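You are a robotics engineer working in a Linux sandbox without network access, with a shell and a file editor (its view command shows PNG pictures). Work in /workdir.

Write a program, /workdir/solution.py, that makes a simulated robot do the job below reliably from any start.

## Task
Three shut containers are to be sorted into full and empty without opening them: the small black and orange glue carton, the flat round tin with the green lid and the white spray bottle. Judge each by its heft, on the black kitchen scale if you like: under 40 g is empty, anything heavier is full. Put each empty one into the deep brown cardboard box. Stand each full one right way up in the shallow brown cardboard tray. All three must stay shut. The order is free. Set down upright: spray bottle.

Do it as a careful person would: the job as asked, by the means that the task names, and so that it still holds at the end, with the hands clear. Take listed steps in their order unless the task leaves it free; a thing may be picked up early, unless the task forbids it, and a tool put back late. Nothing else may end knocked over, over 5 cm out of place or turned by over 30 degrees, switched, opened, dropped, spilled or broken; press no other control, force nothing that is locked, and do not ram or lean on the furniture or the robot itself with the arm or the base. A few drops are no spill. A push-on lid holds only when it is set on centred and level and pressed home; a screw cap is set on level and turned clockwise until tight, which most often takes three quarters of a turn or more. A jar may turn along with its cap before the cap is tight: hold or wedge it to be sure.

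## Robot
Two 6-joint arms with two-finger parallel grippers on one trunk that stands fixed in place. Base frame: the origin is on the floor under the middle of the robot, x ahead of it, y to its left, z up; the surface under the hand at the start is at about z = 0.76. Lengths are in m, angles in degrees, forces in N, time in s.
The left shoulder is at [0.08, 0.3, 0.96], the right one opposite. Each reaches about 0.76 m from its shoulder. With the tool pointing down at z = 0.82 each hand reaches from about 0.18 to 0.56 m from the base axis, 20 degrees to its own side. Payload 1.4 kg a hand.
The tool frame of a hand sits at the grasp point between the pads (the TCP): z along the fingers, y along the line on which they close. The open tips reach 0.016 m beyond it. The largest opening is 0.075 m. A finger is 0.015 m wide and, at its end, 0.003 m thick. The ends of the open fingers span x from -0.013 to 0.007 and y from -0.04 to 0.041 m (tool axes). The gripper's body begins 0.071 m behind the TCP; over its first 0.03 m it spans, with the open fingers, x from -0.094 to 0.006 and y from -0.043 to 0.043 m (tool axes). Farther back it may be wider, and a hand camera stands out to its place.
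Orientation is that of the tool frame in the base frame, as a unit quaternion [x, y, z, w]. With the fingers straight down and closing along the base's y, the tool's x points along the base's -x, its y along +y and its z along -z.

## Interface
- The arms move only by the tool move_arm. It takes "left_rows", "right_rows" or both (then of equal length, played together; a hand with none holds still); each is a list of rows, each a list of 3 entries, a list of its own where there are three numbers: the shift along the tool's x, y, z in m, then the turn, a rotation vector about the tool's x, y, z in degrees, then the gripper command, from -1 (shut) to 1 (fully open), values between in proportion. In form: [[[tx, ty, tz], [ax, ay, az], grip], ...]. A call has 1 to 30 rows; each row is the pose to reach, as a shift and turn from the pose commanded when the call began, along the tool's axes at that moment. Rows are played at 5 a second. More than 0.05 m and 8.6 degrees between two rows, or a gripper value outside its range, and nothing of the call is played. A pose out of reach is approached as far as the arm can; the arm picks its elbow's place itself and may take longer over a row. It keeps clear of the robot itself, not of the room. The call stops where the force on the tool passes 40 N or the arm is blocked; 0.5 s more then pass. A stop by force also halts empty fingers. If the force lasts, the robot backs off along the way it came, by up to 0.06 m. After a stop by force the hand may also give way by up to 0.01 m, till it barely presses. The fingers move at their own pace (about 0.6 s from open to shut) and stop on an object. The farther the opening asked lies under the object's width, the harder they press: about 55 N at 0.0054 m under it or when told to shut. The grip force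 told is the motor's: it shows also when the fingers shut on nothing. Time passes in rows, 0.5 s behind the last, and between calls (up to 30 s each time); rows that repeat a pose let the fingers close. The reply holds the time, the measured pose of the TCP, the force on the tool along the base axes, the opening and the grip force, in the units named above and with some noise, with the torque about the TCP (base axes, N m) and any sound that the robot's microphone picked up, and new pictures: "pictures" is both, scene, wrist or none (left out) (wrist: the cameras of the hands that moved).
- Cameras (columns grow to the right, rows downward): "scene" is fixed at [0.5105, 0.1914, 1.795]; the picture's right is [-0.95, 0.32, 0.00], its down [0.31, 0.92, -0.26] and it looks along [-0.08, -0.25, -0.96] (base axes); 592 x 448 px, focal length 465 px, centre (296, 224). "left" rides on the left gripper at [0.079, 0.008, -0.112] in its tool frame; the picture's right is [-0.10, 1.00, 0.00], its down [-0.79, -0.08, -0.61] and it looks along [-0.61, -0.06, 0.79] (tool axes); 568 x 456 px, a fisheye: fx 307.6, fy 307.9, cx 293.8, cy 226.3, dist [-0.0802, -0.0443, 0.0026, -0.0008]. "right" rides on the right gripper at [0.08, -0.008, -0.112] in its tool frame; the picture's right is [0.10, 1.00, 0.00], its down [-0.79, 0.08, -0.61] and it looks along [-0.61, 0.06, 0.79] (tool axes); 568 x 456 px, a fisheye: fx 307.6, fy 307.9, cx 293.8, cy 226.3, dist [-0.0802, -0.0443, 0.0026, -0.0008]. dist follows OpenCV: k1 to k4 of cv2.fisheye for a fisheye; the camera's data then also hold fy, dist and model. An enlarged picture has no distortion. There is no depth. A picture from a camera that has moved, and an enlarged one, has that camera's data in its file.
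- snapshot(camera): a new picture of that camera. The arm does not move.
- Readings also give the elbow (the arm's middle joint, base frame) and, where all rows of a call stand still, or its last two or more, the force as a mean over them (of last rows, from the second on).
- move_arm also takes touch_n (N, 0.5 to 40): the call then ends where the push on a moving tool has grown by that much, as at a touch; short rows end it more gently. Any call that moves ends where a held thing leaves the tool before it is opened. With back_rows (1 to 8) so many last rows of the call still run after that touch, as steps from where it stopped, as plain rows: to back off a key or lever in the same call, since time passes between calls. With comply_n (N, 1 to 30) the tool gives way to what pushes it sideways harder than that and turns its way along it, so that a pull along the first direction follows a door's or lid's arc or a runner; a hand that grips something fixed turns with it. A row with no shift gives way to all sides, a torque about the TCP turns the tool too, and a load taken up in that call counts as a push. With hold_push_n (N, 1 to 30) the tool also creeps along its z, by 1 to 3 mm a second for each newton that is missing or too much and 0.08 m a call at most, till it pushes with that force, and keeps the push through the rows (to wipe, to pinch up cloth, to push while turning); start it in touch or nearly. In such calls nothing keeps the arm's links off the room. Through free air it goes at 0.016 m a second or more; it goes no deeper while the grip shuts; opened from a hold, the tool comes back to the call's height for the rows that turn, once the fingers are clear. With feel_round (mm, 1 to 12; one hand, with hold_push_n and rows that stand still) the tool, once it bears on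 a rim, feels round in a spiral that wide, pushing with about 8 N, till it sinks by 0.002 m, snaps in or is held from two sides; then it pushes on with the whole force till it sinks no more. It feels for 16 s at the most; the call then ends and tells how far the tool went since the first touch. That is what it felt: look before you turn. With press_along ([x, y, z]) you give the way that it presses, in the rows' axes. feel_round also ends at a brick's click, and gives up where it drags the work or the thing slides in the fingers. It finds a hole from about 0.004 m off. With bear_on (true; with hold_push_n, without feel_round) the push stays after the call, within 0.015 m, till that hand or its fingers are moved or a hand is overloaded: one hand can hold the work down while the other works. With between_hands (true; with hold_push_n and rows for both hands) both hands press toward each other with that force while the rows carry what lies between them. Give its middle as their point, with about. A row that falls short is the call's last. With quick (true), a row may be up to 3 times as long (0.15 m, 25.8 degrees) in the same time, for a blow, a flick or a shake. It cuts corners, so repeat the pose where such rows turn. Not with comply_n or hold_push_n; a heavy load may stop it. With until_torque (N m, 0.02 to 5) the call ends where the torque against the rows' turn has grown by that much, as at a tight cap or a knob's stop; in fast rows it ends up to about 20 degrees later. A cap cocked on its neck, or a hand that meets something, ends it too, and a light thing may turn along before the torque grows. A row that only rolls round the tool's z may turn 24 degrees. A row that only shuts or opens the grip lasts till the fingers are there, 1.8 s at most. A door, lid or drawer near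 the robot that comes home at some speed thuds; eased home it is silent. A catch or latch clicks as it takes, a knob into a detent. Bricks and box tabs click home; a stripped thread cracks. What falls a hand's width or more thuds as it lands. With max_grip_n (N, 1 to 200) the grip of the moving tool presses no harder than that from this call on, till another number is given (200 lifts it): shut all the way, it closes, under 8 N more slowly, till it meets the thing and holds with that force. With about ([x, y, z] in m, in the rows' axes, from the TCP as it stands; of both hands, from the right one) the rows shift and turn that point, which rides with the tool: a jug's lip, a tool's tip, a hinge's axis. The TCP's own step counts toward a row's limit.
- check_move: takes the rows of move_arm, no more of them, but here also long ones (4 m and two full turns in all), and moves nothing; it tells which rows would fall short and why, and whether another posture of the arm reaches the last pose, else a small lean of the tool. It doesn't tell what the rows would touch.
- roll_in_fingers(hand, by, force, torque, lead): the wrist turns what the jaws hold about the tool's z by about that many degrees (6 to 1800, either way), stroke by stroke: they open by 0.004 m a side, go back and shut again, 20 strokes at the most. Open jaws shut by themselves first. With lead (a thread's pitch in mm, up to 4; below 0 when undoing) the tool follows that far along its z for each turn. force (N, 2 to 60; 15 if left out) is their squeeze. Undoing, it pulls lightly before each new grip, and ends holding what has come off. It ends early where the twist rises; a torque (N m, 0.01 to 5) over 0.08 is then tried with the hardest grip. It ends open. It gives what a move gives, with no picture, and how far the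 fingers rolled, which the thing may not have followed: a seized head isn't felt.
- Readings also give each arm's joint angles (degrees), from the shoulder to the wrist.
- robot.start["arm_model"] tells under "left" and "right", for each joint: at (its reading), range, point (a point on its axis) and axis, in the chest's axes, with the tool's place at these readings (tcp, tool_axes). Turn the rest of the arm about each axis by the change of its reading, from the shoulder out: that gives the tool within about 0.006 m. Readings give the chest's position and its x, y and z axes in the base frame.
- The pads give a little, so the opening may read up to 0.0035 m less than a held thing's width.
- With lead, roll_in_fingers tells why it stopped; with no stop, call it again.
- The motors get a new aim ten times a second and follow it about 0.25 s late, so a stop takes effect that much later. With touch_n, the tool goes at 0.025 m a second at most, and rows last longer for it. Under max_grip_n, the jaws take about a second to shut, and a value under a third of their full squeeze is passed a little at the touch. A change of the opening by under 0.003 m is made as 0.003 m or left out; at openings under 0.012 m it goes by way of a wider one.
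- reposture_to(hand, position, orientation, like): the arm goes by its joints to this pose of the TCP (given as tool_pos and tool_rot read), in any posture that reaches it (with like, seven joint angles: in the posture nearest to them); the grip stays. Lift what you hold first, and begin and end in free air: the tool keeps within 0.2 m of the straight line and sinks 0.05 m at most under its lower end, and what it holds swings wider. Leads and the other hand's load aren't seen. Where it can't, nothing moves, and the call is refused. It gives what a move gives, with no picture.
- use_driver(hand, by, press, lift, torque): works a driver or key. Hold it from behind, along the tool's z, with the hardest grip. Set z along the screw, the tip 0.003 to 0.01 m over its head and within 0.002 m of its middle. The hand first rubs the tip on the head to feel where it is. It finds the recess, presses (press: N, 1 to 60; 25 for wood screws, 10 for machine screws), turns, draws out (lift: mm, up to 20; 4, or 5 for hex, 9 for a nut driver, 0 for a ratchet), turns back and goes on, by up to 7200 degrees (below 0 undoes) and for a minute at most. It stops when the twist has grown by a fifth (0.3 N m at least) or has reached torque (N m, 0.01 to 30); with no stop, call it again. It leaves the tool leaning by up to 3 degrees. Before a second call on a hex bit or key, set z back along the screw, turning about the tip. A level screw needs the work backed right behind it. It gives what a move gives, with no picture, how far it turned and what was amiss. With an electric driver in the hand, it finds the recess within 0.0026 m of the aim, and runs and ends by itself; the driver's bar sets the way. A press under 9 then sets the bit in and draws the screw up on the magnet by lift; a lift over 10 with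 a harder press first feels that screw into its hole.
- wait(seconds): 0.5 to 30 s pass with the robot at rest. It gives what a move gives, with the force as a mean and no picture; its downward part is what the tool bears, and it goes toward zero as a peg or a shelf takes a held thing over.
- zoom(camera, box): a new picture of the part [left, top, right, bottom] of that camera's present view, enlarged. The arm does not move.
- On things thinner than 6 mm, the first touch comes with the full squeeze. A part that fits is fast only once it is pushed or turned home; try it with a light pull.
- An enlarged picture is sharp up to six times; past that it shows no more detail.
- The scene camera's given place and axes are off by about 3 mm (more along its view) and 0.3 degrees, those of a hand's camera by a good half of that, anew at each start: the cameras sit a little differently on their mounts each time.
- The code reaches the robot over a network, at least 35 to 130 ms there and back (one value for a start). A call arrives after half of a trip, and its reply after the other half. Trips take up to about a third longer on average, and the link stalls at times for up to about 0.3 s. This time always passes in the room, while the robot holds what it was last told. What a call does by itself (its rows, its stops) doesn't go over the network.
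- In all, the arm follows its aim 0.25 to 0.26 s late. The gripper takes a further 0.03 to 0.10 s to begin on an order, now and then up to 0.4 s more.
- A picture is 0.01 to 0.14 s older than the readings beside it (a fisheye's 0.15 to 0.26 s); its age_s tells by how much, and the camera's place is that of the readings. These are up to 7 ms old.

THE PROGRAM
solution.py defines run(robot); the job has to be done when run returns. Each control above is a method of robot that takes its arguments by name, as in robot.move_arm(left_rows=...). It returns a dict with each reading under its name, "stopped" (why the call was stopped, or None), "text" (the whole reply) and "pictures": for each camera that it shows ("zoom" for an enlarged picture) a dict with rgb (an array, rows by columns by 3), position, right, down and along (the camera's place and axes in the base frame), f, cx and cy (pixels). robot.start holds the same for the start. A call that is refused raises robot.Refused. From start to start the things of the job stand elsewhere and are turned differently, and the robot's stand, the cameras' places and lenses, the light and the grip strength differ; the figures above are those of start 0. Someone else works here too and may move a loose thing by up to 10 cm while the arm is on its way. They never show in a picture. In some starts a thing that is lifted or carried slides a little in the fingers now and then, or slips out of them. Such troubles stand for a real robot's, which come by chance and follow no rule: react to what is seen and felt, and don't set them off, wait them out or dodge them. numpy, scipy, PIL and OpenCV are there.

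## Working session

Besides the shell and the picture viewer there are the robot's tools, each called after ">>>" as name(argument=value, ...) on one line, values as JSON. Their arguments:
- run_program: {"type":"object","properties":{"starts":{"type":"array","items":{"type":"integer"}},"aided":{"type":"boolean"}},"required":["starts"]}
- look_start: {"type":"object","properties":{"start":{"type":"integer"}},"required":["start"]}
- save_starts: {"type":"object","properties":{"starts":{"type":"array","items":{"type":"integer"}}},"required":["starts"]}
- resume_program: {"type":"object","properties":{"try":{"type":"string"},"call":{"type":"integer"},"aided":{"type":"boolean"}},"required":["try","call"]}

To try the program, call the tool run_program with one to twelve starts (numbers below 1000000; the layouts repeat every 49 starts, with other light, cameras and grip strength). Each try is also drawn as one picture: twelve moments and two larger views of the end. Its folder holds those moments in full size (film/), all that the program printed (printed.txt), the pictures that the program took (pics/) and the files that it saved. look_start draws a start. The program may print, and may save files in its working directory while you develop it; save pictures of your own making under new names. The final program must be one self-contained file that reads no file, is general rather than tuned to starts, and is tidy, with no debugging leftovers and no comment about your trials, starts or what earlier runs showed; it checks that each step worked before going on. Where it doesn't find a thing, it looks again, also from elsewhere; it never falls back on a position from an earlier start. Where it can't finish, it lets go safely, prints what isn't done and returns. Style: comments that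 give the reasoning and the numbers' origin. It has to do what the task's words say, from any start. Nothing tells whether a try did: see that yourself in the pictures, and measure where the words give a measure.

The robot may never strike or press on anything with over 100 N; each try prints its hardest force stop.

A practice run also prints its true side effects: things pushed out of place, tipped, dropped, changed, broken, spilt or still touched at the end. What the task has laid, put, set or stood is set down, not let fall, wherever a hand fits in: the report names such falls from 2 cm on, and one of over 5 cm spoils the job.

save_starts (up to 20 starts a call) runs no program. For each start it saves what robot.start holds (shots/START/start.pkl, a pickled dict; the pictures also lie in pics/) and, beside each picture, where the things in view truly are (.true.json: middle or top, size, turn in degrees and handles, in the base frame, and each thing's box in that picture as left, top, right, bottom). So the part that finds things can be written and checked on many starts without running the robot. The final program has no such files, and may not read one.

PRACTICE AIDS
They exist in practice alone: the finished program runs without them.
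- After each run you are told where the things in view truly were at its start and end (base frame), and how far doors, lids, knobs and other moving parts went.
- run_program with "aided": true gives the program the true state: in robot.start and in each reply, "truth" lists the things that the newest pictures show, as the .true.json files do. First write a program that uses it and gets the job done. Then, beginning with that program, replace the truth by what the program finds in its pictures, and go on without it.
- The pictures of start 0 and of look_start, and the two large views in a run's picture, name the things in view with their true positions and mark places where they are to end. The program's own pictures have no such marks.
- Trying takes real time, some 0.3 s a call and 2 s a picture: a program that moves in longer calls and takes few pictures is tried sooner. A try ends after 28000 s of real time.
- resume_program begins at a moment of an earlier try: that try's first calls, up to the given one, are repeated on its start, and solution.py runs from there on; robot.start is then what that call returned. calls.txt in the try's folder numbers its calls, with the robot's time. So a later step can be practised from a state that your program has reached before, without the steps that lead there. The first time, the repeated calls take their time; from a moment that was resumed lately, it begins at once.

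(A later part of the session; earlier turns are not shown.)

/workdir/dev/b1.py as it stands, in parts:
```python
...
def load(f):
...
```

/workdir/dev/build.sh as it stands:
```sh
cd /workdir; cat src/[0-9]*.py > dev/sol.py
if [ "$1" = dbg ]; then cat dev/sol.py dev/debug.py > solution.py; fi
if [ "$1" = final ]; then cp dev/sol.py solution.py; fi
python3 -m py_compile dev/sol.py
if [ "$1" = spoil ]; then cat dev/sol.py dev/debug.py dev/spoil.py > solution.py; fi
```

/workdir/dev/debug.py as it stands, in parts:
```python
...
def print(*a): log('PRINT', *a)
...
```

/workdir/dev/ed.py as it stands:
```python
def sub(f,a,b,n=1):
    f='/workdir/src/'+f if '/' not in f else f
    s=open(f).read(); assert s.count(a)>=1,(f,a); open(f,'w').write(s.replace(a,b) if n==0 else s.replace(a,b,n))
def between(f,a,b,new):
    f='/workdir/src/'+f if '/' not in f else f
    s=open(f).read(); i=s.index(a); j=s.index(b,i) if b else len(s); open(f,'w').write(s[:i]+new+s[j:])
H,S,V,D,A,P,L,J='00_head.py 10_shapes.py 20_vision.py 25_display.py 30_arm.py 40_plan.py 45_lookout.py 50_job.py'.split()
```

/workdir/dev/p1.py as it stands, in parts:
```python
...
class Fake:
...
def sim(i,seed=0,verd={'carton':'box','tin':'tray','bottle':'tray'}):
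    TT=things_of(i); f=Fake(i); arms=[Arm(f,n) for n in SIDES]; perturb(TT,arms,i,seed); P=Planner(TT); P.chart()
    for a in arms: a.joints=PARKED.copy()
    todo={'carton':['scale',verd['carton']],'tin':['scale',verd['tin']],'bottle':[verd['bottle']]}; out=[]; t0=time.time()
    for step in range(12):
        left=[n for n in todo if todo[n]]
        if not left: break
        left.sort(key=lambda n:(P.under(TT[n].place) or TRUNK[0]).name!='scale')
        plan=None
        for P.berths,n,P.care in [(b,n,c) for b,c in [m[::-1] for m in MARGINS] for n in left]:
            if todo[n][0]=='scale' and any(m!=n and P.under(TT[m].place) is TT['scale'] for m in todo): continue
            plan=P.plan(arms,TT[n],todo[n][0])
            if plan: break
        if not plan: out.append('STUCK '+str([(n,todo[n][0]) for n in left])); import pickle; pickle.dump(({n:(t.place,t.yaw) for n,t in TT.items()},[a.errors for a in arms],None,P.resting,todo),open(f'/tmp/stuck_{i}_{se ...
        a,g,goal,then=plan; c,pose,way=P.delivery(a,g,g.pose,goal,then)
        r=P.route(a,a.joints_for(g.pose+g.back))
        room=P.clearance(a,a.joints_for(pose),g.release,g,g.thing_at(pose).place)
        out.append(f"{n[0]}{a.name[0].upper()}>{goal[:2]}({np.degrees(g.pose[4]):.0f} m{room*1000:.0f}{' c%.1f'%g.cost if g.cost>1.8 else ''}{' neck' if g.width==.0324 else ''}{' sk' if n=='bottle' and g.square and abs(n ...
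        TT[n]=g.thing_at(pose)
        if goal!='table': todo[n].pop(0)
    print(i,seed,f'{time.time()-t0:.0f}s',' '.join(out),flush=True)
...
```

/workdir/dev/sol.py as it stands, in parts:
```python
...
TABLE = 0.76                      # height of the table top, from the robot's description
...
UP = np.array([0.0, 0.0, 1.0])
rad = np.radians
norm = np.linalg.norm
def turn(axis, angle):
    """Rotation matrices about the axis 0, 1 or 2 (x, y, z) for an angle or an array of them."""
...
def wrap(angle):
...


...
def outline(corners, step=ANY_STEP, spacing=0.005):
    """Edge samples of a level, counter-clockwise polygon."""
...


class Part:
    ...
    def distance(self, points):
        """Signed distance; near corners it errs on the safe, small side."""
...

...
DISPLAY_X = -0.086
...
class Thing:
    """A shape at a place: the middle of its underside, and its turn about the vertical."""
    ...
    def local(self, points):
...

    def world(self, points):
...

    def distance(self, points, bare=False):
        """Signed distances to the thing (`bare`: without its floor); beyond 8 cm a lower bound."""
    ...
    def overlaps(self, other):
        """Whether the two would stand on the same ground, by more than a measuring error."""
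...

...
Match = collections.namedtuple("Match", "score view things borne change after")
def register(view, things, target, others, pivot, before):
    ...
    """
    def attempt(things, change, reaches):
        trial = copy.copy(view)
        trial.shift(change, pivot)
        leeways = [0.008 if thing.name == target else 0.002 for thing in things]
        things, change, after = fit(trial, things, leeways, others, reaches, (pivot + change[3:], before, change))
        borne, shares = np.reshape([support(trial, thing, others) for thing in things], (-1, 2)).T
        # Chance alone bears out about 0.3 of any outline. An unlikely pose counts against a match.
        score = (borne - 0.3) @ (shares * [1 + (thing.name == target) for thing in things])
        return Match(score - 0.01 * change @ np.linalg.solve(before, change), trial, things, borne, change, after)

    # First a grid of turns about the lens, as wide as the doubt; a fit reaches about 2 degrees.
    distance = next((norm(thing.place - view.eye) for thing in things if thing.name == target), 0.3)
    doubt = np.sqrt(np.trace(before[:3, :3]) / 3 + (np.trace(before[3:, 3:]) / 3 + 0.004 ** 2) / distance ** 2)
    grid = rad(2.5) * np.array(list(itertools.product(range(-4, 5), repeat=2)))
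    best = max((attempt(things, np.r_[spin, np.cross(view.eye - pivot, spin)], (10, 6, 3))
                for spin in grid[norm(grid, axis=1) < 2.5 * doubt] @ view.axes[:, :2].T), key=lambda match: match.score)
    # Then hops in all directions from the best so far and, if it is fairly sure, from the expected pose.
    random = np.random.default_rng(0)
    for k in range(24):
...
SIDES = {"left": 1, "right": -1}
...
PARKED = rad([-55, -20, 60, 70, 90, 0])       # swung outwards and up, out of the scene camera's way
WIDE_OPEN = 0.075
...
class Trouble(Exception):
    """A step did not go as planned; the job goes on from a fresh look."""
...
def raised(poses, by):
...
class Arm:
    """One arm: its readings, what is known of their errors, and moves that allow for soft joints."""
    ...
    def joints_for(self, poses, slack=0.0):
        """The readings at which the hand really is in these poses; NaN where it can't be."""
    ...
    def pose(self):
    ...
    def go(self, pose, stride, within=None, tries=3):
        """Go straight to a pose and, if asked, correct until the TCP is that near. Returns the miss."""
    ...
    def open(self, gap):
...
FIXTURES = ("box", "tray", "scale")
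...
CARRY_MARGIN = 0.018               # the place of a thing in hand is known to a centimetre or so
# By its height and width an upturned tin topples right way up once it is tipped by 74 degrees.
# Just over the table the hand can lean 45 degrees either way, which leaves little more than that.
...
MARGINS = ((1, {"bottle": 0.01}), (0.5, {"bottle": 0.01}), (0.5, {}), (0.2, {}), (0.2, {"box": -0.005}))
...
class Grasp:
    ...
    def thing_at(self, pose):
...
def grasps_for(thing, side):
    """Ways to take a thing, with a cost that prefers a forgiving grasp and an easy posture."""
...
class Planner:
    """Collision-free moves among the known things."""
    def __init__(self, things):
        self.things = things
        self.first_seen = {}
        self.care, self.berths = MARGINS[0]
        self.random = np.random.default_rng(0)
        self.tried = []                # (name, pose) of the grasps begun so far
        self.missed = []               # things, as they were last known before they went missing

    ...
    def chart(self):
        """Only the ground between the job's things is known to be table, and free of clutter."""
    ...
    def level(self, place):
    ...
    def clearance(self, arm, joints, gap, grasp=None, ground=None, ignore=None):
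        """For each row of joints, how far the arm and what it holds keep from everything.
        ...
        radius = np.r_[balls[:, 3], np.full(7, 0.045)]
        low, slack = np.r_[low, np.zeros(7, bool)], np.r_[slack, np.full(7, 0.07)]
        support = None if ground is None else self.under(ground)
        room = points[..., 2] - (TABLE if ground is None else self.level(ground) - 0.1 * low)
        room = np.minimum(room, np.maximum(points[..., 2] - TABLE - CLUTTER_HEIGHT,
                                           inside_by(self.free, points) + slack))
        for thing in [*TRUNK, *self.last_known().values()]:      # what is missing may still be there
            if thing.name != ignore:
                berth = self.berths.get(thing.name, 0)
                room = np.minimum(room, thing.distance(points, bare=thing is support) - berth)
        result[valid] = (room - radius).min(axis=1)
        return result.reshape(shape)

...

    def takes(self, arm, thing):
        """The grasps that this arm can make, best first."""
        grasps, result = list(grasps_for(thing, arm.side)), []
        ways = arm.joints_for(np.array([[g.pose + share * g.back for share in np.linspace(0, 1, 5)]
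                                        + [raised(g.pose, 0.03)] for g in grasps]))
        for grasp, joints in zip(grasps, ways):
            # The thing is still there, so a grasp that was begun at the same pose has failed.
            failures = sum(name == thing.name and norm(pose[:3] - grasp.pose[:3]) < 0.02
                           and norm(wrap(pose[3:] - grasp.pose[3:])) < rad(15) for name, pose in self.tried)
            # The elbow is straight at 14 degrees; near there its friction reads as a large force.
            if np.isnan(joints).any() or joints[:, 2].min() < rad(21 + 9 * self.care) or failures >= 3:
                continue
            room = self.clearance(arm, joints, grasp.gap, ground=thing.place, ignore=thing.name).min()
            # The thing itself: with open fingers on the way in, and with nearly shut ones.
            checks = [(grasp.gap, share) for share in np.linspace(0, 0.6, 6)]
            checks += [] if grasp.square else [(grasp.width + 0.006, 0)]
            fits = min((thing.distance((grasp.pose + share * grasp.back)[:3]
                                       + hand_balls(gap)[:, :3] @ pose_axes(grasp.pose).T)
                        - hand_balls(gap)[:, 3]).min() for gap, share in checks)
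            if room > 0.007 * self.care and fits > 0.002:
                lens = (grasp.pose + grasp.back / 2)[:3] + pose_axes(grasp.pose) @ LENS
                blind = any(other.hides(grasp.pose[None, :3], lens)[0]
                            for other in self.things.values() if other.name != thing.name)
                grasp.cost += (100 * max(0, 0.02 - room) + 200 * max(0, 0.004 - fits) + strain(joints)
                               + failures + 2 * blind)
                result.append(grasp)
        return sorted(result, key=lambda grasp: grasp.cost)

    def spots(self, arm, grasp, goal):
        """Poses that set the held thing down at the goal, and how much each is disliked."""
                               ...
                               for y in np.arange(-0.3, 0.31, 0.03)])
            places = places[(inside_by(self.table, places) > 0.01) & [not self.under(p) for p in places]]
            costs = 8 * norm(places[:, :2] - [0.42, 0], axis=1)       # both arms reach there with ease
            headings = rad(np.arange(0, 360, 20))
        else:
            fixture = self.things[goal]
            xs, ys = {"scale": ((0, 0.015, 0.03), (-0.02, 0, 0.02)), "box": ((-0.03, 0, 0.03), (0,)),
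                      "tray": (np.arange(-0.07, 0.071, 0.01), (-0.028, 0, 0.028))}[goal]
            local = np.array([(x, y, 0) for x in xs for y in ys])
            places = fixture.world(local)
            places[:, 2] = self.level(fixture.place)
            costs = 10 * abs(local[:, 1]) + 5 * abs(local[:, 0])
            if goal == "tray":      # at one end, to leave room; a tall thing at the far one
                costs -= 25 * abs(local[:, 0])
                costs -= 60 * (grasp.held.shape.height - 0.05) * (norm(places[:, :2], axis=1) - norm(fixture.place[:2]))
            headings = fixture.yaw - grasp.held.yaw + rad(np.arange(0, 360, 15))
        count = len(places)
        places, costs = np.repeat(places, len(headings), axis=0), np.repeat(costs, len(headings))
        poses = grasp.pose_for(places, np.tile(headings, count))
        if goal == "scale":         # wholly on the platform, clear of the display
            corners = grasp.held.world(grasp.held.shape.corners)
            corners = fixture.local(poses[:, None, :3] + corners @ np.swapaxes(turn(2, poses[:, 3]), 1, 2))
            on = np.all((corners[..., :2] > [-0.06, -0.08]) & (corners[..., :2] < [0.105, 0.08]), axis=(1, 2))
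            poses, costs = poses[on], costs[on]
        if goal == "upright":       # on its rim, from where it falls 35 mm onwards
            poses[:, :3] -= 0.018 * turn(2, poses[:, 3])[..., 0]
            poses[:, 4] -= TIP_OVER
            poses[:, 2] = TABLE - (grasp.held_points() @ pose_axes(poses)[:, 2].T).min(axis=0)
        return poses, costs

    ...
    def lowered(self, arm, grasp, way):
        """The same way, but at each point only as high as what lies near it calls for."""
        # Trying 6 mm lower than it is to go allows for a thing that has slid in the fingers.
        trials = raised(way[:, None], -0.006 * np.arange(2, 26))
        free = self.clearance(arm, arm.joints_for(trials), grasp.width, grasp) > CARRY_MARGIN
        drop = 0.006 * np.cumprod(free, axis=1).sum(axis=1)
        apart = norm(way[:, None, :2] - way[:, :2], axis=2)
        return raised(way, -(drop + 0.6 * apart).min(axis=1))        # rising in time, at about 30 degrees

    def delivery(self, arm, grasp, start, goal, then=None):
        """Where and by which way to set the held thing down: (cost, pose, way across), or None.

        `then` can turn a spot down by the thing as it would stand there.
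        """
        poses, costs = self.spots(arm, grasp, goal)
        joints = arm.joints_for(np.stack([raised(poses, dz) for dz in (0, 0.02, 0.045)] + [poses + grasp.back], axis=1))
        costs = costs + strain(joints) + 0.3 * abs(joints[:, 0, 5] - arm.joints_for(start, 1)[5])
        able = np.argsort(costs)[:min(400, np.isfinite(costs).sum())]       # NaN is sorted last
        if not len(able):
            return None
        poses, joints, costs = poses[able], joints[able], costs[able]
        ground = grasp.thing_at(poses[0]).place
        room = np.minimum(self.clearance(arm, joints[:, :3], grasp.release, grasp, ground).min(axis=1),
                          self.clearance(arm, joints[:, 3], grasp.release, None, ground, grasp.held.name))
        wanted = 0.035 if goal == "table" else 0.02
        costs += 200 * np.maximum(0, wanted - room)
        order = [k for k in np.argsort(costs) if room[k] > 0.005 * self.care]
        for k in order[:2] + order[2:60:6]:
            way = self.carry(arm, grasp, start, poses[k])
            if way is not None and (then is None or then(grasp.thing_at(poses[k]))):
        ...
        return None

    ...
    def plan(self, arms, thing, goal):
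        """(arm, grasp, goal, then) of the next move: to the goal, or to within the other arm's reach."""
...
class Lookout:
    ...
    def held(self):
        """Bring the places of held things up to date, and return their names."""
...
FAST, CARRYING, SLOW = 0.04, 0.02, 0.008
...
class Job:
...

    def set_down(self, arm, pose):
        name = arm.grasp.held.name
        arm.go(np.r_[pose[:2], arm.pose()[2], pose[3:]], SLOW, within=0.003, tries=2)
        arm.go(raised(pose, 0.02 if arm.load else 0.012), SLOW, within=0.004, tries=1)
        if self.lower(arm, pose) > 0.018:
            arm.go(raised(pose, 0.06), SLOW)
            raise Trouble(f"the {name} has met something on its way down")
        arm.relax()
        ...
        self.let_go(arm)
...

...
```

View /workdir/runs/034_start99/o236_scene.jpg

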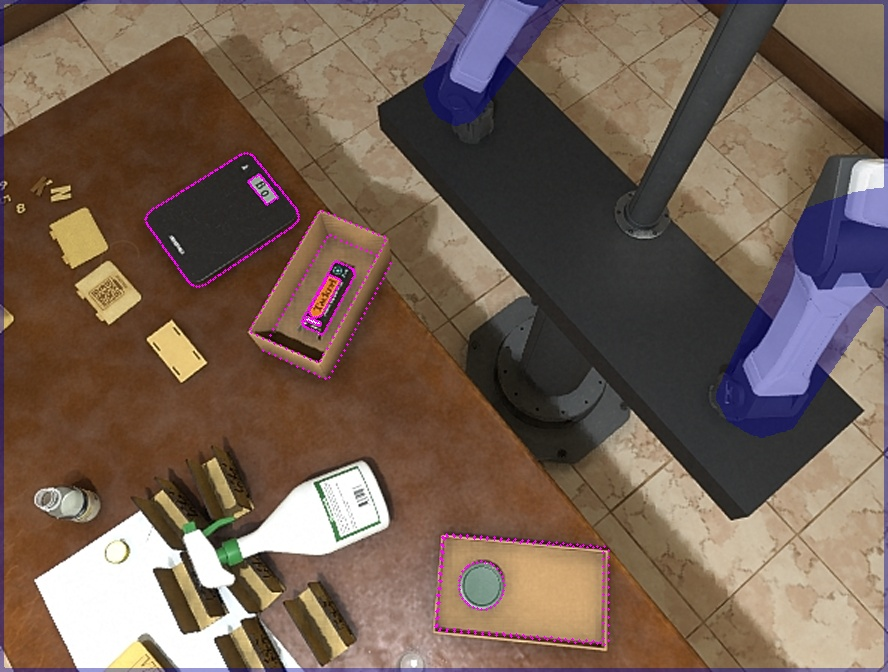

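```bash
cd /workdir/dev; export OMP_NUM_THREADS=1 OPENBLAS_NUM_THREADS=1; python3 - <<'EOF'
from ed import *
between(P,'''        if goal == "scale":         # wholly on''','''        if goal == "upright":''','''        if goal in FIXTURES:        # wholly within the walls, or on the platform and clear of the display
            foot = grasp.held.shape.corners[grasp.held.shape.corners[:, 2] < 0.03]
            foot = fixture.local(poses[:, None, :3] + grasp.held.world(foot) @ np.swapaxes(turn(2, poses[:, 3]), 1, 2))
            most = fixture.shape.corners.max(axis=0)[:2] - (0.005 if goal == "scale" else 0.008)
            least = [DISPLAY_X + 0.026, -most[1]] if goal == "scale" else -most
            on = np.all((foot[..., :2] > least) & (foot[..., :2] < most), axis=(1, 2))
            poses, costs = poses[on], costs[on]
''')
sub(P,'''                berth = self.berths.get(thing.name, 0)
''','''                berth = np.maximum(self.berths.get(thing.name, 0), -radius)
''')
EOF
sh build.sh dbg; cat > q1.py <<'EOF'
from v1 import *
import pickle
from p1 import Fake
def state(f):
    T,errs,_,resting,todo=pickle.load(open(f,'rb')); TT={n:Thing(n,p,y) for n,(p,y) in T.items()}
    arms=[Arm(Fake(0),n) for n in SIDES]
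    for a,e in zip(arms,errs): a.errors=e; a.joints=PARKED.copy()
    P=Planner(TT); P.chart(); return TT,arms,P
if __name__=='__main__':
    np.set_printoptions(precision=1,suppress=True,linewidth=200)
    TT,arms,P=state('/workdir/runs/034_start98/s175.pkl'); a=arms[1]
    print(TT['box'].place*1000,np.degrees(TT['box'].yaw))
    for P.care,P.berths in MARGINS:
        pl=P.plan(arms,TT['carton'],'box'); print(P.care,pl and (pl[2],np.degrees(pl[1].pose[3:])))
    for g in grasps_for(TT['carton'],-1):
        if g.gap<WIDE_OPEN: continue
        poses,c=P.spots(a,g,'box'); j=a.joints_for(np.stack([raised(poses,dz) for dz in (0,.02,.045,.11)],1)); ok=~np.isnan(j).any(axis=2)
        k=ok.all(1)
        room=P.clearance(a,j[k][:,:3],g.release,g,g.thing_at(poses[0]).place).min(1) if k.any() else np.array([])
        print('%4.0f %4.0f'%tuple(np.degrees(g.pose[3:])),len(poses),ok.sum(0),np.sort(room)[-3:]*1000)
EOF
python3 q1.py
```

```text
[ 586.6 -279.8  760. ] 88.91208092801264
1 None
0.5 None
0.5 None
0.2 None
0.2 ('box', array([-0.2, 40. ]))
  -0  -30 30 [10 10 10  9] [-10.1  -7.4  -7.4]
  -0  -20 30 [12 10 10  7] [-8.1 -7.9 -7.9]
  -0  -10 30 [13 11  9  3] [-8.5 -8.5 -8.5]
  -0    0 30 [14 12  9  0] []
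  -0   10 30 [25 16  5  0] []
  -0   20 30 [16 15 12  3] [-0. -0. -0.]
  -0   30 30 [15 14 13  8] [-0.7  2.   2. ]
  -0   40 30 [14 13 12 10] [-3.4  1.4  4.9]
  -0   50 30 [13 12 12 10] [-8.1 -3.3 -3.3]
 180  -30 30 [11 11 11 10] [-10.1  -8.4  -8.4]
 180  -20 30 [11 10 10  7] [-7.9 -7.9 -7.9]
 180  -10 30 [13 12 10  4] [-7.8 -6.6 -6.6]
 180    0 30 [14 11  9  0] []
 180   10 30 [24 13  2  0] []
 180   20 30 [16 15 12  2] [-0.2 -0.2]
 180   30 30 [15 14 13  8] [-4.5  4.   4. ]
 180   40 30 [14 13 12 10] [-1.4  1.4  6. ]
 180   50 30 [13 12 12 10] [-6.1 -6.  -3.3]
```

```bash
cd /workdir/dev; export OMP_NUM_THREADS=1 OPENBLAS_NUM_THREADS=1; python3 - <<'EOF'
from ed import *
sub(P,'''            local = np.array([(x, y, 0) for x in xs for y in ys])
            places = fixture.world(local)
            places[:, 2] = self.level(fixture.place)
            costs = 10 * abs(local[:, 1]) + 5 * abs(local[:, 0])
''','''            # Where the hand doesn't fit down into the box, it lets go as near to the floor as it can.
            zs = (0, 0.015, 0.03)[:2 + (self.care < 0.5)] if goal == "box" else (0,)
            local = np.array(list(itertools.product(xs, ys, zs)))
            places = fixture.world(local) + (self.level(fixture.place) - TABLE) * UP
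            costs = abs(local) @ [5, 10, 400]
''')
sub(P,'''        self.tried = []                # (name, pose) of the grasps begun so far
''','''        self.tried = []                # (name, pose) of the grasps begun, and of failed set-downs
''')
sub(P,'''    def takes(self, arm, thing):''','''    def failures(self, name, poses):
        """How often this thing has been tried at about these poses without getting anywhere."""
        return sum((norm(poses[..., :3] - pose[:3], axis=-1) < 0.02) & (norm(wrap(poses[..., 3:] - pose[3:]), axis=-1) < rad(15))
                   for other, pose in self.tried if other == name)

    def takes(self, arm, thing):''')
between(P,'''            # The thing is still there, so a grasp''','''            # The elbow is straight''','''            failures = self.failures(thing.name, grasp.pose)
''')
sub(P,'''        able = np.argsort(costs)[:min''','''        costs = costs + 3 * self.failures(goal, poses)
        able = np.argsort(costs)[:min''')
sub(P,"# (name, pose) of the grasps begun, and of failed set-downs","# (thing, pose) of the grasps begun, (goal, pose) of failed set-downs")
sub(P,'"""How often this thing has been tried at about these poses without getting anywhere."""','"""How often this thing or goal has been tried at about these poses, and is still to do."""')
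EOF
grep -n "FIXTURES" ../src/50_job.py | head; cat > p10.py <<'EOF'
import p1
from p1 import *
_th=p1.things_of
def moved(which,seed):
    def f(i):
        TT=_th(i); r=np.random.default_rng(77*seed+i); x0=TT['scale'].place[0]
        for _ in range(200):
            a=r.uniform(0,2*np.pi); t=TT[which].moved(r.uniform(.04,.1)*np.array([np.cos(a),np.sin(a),0]),r.normal(0,.05))
            C=t.world(t.shape.skin)
            if C[:,0].max()>x0+.2 or t.place[0]<x0-.11: continue
            if all(not o.overlaps(t) and not t.overlaps(o) and min(o.distance(C).min(),t.distance(o.world(o.shape.skin)).min())>.015 for n,o in TT.items() if n!=which):
                TT[which]=t; break
        return TT
    return f
if __name__=='__main__':
    for seed in eval(sys.argv[3]):
        p1.things_of=moved(sys.argv[1],seed)
        for i in eval(sys.argv[2]): sim(i,seed)
EOF
python3 - <<'EOF'
from ed import *
sub('/workdir/dev/p1.py',"{' LOW' if P.care<1 else ''}","{' LOW' if P.care<1 else ''}{' DROP%.0f'%(1000*h) if (h:=g.thing_at(pose).place[2]-P.level(g.thing_at(pose).place))>.008 else ''}")
EOF
sh build.sh dbg; python3 q1.py | head -6; (timeout 560 python3 p10.py box "range(0,49,2)" "[1,2]" > /tmp/a.txt & timeout 560 python3 p10.py box "range(1,49,2)" "[1,2]" > /tmp/b.txt; wait); cat /tmp/a.txt /tmp/b.txt | wc -l; cat /tmp/a.txt /tmp/b.txt | grep -E "STUCK|GRAZE|DROP" | cut -c1-230
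```

```text
192:                if goal in self.things or goal not in FIXTURES:
214:                return carried_along(pose, before[goal], self.things[goal]) if goal in FIXTURES else pose
255:            if name in self.things and (goal in self.things or goal not in FIXTURES) and not occupied:
[ 586.6 -279.8  760. ] 88.91208092801264
1 None
0.5 ('box', array([-0.2, 20. ]))
0.5 ('box', array([-0.2, 20. ]))
0.2 ('box', array([-0.2, 30. ]))
0.2 ('box', array([-0.2, 40. ]))
98
0 1 7s cR>sc(20 m23) bL>tr(75 m20) STUCK [('carton', 'box'), ('tin', 'scale')]
14 1 2s cL>ta(40 m21) cR>sc(40 m21) cR>bo(30 m10) bL>tr(75 m21 sk) STUCK [('tin', 'scale')]
34 1 3s cR>sc(0 m22) cR>bo(20 m6 DROP15) tR>sc(45 m14 c2.1) tR>ta(25 m17) tL>tr(18 m16) bL>tr(60 m20)
0 2 9s cR>sc(10 m23) bL>tr(60 m21) cR>bo(30 m3 LOW DROP15) tR>sc(45 m14 c2.8) tR>ta(25 m17) tL>tr(18 m6)
34 2 8s cR>sc(0 m22) bL>tr(60 m20) cR>bo(30 m5 c1.8 LOW DROP15) tR>sc(45 m14 c2.3) tR>ta(25 m17) tL>tr(31 m14)
```

```bash
cd /workdir/dev; export OMP_NUM_THREADS=1 OPENBLAS_NUM_THREADS=1; python3 - <<'EOF'
from ed import *
sub(J,'''    def set_down(self, arm, pose):
        name = arm.grasp.held.name
''','''    def set_down(self, arm, pose):
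        name = arm.grasp.held.name
''')
sub(J,'''            arm.go(raised(pose, 0.06), SLOW)
            raise Trouble(f"the {name} has met''','''            self.planner.tried.append(("spot", pose))
            arm.go(raised(pose, 0.06), SLOW)
            raise Trouble(f"the {name} has met''')
sub(P,'self.failures(goal, poses)','self.failures("spot", poses)')
sub(P,'# (thing, pose) of the grasps begun, (goal, pose) of failed set-downs','# (name, pose) of the grasps begun, ("spot", pose) of blocked set-downs')
sub(P,'"""How often this thing or goal has been tried at about these poses, and is still to do."""','"""How often about the same poses have been tried before, evidently in vain."""')
EOF
sh build.sh dbg; cat > q2.py <<'EOF'
from q1 import *
np.set_printoptions(precision=1,suppress=True,linewidth=200)
for f,n,goal in (('/tmp/stuck_0_1.pkl','carton','box'),('/tmp/stuck_14_1.pkl','tin','scale')):
    TT,arms,P=state(f); P.care,P.berths=MARGINS[-1]
    for t in TT.values(): print(t.name,t.place*1000,'%.0f'%np.degrees(t.yaw),end='; ')
    print()
    for a in arms:
        G=P.takes(a,TT[n]); print(a.name,len(G),[(np.degrees(g.pose[3:]).round().tolist(),P.delivery(a,g,g.pose,goal) is not None,P.delivery(a,g,g.pose,'table') is not None) for g in G[:12]])
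EOF
python3 q2.py
```

```text
box [ 613.7 -279.3  760. ] 88; tray [583.2 178.5 760. ] -89; bottle [582.3 228.4 764. ] 136; carton [ 543.7 -523.   778. ] 330; tin [ 597.8 -103.7  760. ] -1; scale [ 528.7 -522.9  760. ] -0; 
left 0 []
right 8 [([330.0, 20.0], False, True), ([330.0, 30.0], False, True), ([330.0, 40.0], False, True), ([330.0, 20.0], False, True), ([330.0, 30.0], False, True), ([330.0, 40.0], False, True), ([330.0, 50.0], False, True), ([330.0, 50.0], False, True)]
box [ 493.7 -166.3  760. ] -170; scale [ 575.3 -470.   760. ] 0; bottle [484.6 346.7 764. ] 214; carton [ 464.2 -171.8  764. ] -170; tin [648.6 -54.  760. ] -1; tray [475.3 297.6 760. ] 79; 
left 0 []
right 0 []
```

```bash
cd /workdir/dev; export OMP_NUM_THREADS=1 OPENBLAS_NUM_THREADS=1; cat > q3.py <<'EOF'
from q1 import *
np.set_printoptions(precision=1,suppress=True,linewidth=200)
TT,arms,P=state('/tmp/stuck_0_1.pkl'); P.care,P.berths=MARGINS[-2]; a=arms[1]
for g in list(grasps_for(TT['carton'],-1))[:18:2]:
    poses,c=P.spots(a,g,'box'); poses=poses[poses[:,2]<poses[:,2].min()+.001]; row=[]
    for h in (0,.015,.03,.042,.06,.11):
        j=a.joints_for(np.stack([raised(poses,h+dz) for dz in (0,.02,.045)[:3 if h<.1 else 1]],1))
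        row.append(P.clearance(a,j,g.release,g,g.thing_at(poses[0]).place).min(1).max()*1000)
    print('%4.0f %4.0f'%tuple(np.degrees(g.pose[3:])),np.array(row))
EOF
python3 q3.py; (timeout 540 python3 p10.py carton "range(49)" "[1,2]" > /tmp/a.txt & timeout 540 sh -c 'python3 p10.py tray "range(49)" "[1]"; python3 p10.py tin "range(49)" "[1]"' > /tmp/b.txt; wait); wc -l /tmp/a.txt /tmp/b.txt; grep -E "STUCK|GRAZE|DROP" /tmp/a.txt /tmp/b.txt | cut -c1-200
```

```text
 330  -30 [-12.4 -12.4 -12.4  -8.7  -1.8  29. ]
 330  -20 [-12.9 -12.9 -12.   -6.5   6.5  29. ]
 330  -10 [  -13.5    -9.6    -7.3     2.9 -1000.  -1000. ]
 330    0 [-1000. -1000. -1000. -1000. -1000. -1000.]
 330   10 [-1000. -1000. -1000. -1000. -1000. -1000.]
 330   20 [-1000. -1000. -1000. -1000. -1000. -1000.]
 330   30 [  -17.1    -4.2     2.9 -1000.  -1000.  -1000. ]
 330   40 [-8.4 -0.9 -0.9  6.5  6.5 29. ]
 330   50 [-13.1  -7.9  -4.2   4.2   6.5  29. ]
   98 /tmp/a.txt
   98 /tmp/b.txt
  196 total
/tmp/a.txt:0 1 4s bL>tr(75 m20) cR>sc(-30 m5 c3.2 LOW) cR>bo(20 m10) tR>sc(45 m14 c3.2 LOW GRAZE) tR>ta(25 m17) tL>tr(45 m9)
/tmp/a.txt:14 1 1s cR>sc(40 m21) cR>bo(40 m10 DROP15) tR>sc(38 m15) tR>tr(45 m9) bL>tr(75 m21 sk)
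/tmp/a.txt:42 2 7s tR>ta(25 m15 c3.5) tR>sc(18 m17) bL>tr(60 m20 c2.4 sk) tR>ta(25 m17) tL>tr(45 m8) cR>sc(0 m23 c2.7 LOW GRAZE) cR>bo(10 m10)
/tmp/b.txt:0 1 4s cR>sc(-10 m20) cR>bo(-10 m10) bL>tr(75 m20) tR>sc(45 m14 c3.2 LOW GRAZE) tR>ta(25 m17) tL>tr(31 m10)
/tmp/b.txt:2 1 3s cR>sc(20 m23) cR>bo(20 m10) bL>tr(75 m20) tR>ta(31 m16 c2.3 LOW GRAZE) tR>sc(25 m17) tR>tr(45 m7)
```

```bash
cd /workdir; grep -E "^\[( 8[5-9]| 9[0-9]|10[0-9]|16[0-9]|17[0-3])" runs/034_start106/log.txt | grep -v "   go " | cut -c1-190
```

```text
[ 87 204.4 c 54]    shut gap 33.4 [ 439.6 -470.4  800.9  -44.5    9.8]
[ 88 206.2 c 54] DELIVER box [ 366.8 -180.3  786.9  -78.9    9.8] height 108 care 1 bottle
[ 90 211.2 c 54] survey box:0.87/0.56 tray:0.73/1.00 scale:0.96/0.13 bottle:0.91/1.00 tin:1.00/1.00 carton:0.00/0.00
[ 90 211.2 c 54]       carton[ 365.6 -187.9  872.6]@-79
[ 91 211.2 c 55] look right box dpose [ 0.1  1.3 -1.7 -0.2 -0.9] dthing [-6.1 20.2] box:0.94/0.51 tin:0.73/0.53 carton:0.73/0.62 box[ 362.1 -167.4  760. ]@101
[ 91 211.2 c 55] DELIVER box [ 360.7 -160.1  786.9  -79.2    9.8] height 52 care 1 bottle
[ 93 214.7 c 56]    sightings scene box []
[ 93 214.7 c 56] survey box:0.56/0.51 tray:0.74/1.00 scale:0.91/0.34 bottle:0.90/1.00 tin:1.00/1.00 carton:0.00/0.00
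[ 93 214.7 c 56]       box[ 362.1 -167.4  760. ]@101
[ 93 214.7 c 56]       carton[ 359.7 -168.2  814.6]@-79
[ 94 214.7 c 57] look right box dpose [-1.7 -0.5  0.7 -0.  -0.2] dthing [  1.8 -15.5] box:0.88/0.48 tin:0.59/0.50 carton:0.46/0.59 box[ 363.9 -182.9  760. ]@101
[ 94 214.7 c 57] DELIVER box [ 362.5 -175.6  786.9  -79.5    9.8] height 52 care 1 bottle
[ 98 217.8 c 57]    sightings scene box [(1.3, [365.0, -173.0])]
[ 98 217.8 c 57] survey box:0.73/0.57 tray:0.73/1.00 scale:0.98/0.25 bottle:0.92/1.00 tin:1.00/1.00 carton:0.00/0.00
[ 98 217.8 c 57]       box[ 365.3 -173.4  760. ]@101
[ 98 217.8 c 57]       carton[ 362.9 -183.1  814.7]@-79
[ 99 217.8 c 58] look right box dpose [-0.4  0.5 -0.1  0.  -0. ] dthing [-3.1  2.5] box:0.92/0.42 tin:0.77/0.39 carton:0.88/0.58 box[ 362.2 -170.9  760. ]@100
[ 99 217.8 c 58] DELIVER box [ 360.9 -163.6  786.9  -79.6    9.8] height 52 care 1 bottle
[102 220.9 c 59]    sightings scene box [(1.22, [365.0, -174.0])]
[102 220.9 c 59] survey box:0.71/0.49 tray:0.74/1.00 scale:0.90/0.34 bottle:0.92/1.00 tin:1.00/1.00 carton:0.00/0.00
[102 220.9 c 59]       box[ 365.4 -173.6  760. ]@101
[102 220.9 c 59]       carton[ 360.  -171.8  814.3]@-79
[103 220.9 c 60] look right box dpose [-0.4 -0.3  0.1 -0.   0. ] dthing [ -0.9 -14.1] box:0.95/0.48 tin:0.73/0.50 carton:0.86/0.57 box[ 364.5 -187.7  760. ]@101
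[103 220.9 c 60] PRINT Trying again: the things keep moving.
[103 220.9 c 60] DELIVER box [ 363.  -180.4  786.9  -79.1    9.8] height 52 care 1 bottle
[108 223.9 c 60]    sightings scene box [(1.35, [365.0, -173.0])]
[108 223.9 c 60] survey box:0.73/0.58 tray:0.74/1.00 scale:0.98/0.23 bottle:0.91/1.00 tin:1.00/1.00 carton:0.00/0.00
[108 223.9 c 60]       box[ 365.3 -173.4  760. ]@101
[108 223.9 c 60]       carton[ 363.9 -187.1  815.1]@-79
[109 223.9 c 61] look right box dpose [-0.5  0.4 -0.1  0.   0. ] dthing [-2.  -7.2] box:0.91/0.41 tin:0.81/0.39 carton:0.89/0.58 box[ 363.2 -180.6  760. ]@100
[109 223.9 c 61] SETDOWN [ 361.9 -173.3  786.9  -79.6    9.8] at [ 361.9 -179.4  837.9  -78.9    9.8]
[161 318.2 c 75]    shut gap 65.6 [ 417.  -468.7  796.   -25.3   37.7]
[162 320.0 c 75] DELIVER tray [398.9 183.4 782.   86.6  37.7] height 108 care 1 bottle
[163 322.1 c 75] STOPPED stopped in row 6 (right hand): the held thing left the tool; the commanded pose is now the measured one
[164 322.9 c 75] PRINT Trying again: the tin has slipped out.
[164 322.9 c 75] LOSE tin
[170 332.2 c 75]    sightings scene tin []
[170 332.2 c 75] survey box:0.90/1.00 tray:0.74/1.00 scale:0.86/0.51 bottle:0.92/1.00 carton:0.89/1.00
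[170 332.2 c 75] LOOKAROUND ['tin']
[172 336.3 c 77] look right None dpose [ 2.1  1.4  2.7  0.1 -0.6] dthing None box:0.87/0.51 scale:0.89/0.99 carton:0.45/0.55 
[172 336.3 c 77]    sightings right tin [(1.86, [420.0, -471.0])]
```

```bash
cd /workdir/dev; export OMP_NUM_THREADS=1 OPENBLAS_NUM_THREADS=1; cp sol.py sol_old.py; python3 - <<'EOF'
from ed import *
sub(P,'zs = (0, 0.015, 0.03)[:2 + (self.care < 0.5)] if goal == "box" else (0,)','zs = (0,) if goal != "box" else (0, 0.015) if self.care > 0.2 else (0, 0.015, 0.028, 0.04)')
between(P,'''        """The same way, but at each point only''','''    def delivery(''','''        """The same way, but at each point only as high as what lies near it calls for."""
        foot = grasp.thing_at(way[0]).place
        drops = np.arange(0, max(foot[2] - TABLE - SKIM, 0.001), 0.003)
        trials = arm.joints_for(raised(way[:, None], -drops))
        room = self.clearance(arm, trials, grasp.width, grasp, ground=np.zeros(3))
        # 6 mm more than the usual margin allow for a thing that has slid in the fingers.
        free = room > np.minimum(CARRY_MARGIN + 0.006, room[:, :1]) - 0.002
        drop = drops[np.cumprod(free, axis=1).sum(axis=1) - 1]
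        apart = norm(way[:, None, :2] - way[:, :2], axis=2)
        return raised(way, -(drop + 0.8 * apart).min(axis=1))        # rising in time, at about 40 degrees

''')
sub(P,'''# By its height and width an upturned''','''SKIM = 0.013                       # a carry this close over the bare table still clears it
# By its height and width an upturned''')
sub(V,'''    def attempt(things, change, reaches):
        trial = copy.copy(view)''','''    known = {thing.name: thing.place for thing in things}

    def attempt(things, change, reaches):
        trial = copy.copy(view)''')
between(V,'''        # Chance alone bears out''','''    # First a grid of turns''','''        # Chance alone bears out about 0.3 of any outline. Unlikely changes count against a match.
        score = (borne - 0.3) @ (shares * [1 + (thing.name == target) for thing in things])
        unlikely = change @ np.linalg.solve(before, change) + sum(
            (norm(thing.place - known[thing.name]) / 0.008) ** 2 for thing in things)
        return Match(score - 0.01 * unlikely, trial, things, borne, change, after)

''')
EOF
sh build.sh dbg; cat > r1.py <<'EOF'
from b1 import *
import sol_old
part=int(sys.argv[1])
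files=[f for f in sorted(glob.glob('/workdir/runs/034*/L*.pkl')) if pickle.load(open(f,'rb'))['target']]
for f in files[part::2]:
    v,things,others,pivot,before,target,d=load(f)
    out=[]
    for reg in (sol_old.register,register):
        m=reg(v,things,target,others,pivot,before); t=[(t,b) for t,b in zip(m.things,m.borne) if t.name==target]
        t0=[t for t in things if t.name==target]
        out.append((t[0][0].place-t0[0].place,t[0][1],t[0][0].place-pivot-m.change[3:]) if t else None)
    a,b=out
    if (a is None)!=(b is None) or a and (norm(a[2]-b[2])>.003 or (a[1]>.5)!=(b[1]>.5)):
        print(f[23:],target,*[o and '%s %.2f'%(o[0][:2]*1000,o[1]) for o in out],a and b and (a[2]-b[2])*1000,flush=True)
print(len(files))
EOF
(timeout 570 python3 r1.py 0 > /tmp/a.txt & timeout 570 python3 r1.py 1 > /tmp/b.txt; wait); cat /tmp/a.txt /tmp/b.txt | sort | cut -c1-120
```

```text
106/L091.pkl box [-6.1 20.2] 0.94 [-2.2 -1.2] 0.93 [-4.3 21.2  0. ]
314
314
```

```bash
cd /workdir; sh dev/build.sh dbg; wc -l solution.py src/*.py; ls runs | tail -15
```

```text
  1927 solution.py
    57 src/00_head.py
   241 src/10_shapes.py
   265 src/20_vision.py
    55 src/25_display.py
   311 src/30_arm.py
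   420 src/40_plan.py
   161 src/45_lookout.py
   312 src/50_job.py
  3749 total
033_start44
033_start6
033_start7
034_start100
034_start101
034_start102
034_start103
034_start104
034_start105
034_start106
034_start107
034_start108
034_start109
034_start98
034_start99
```

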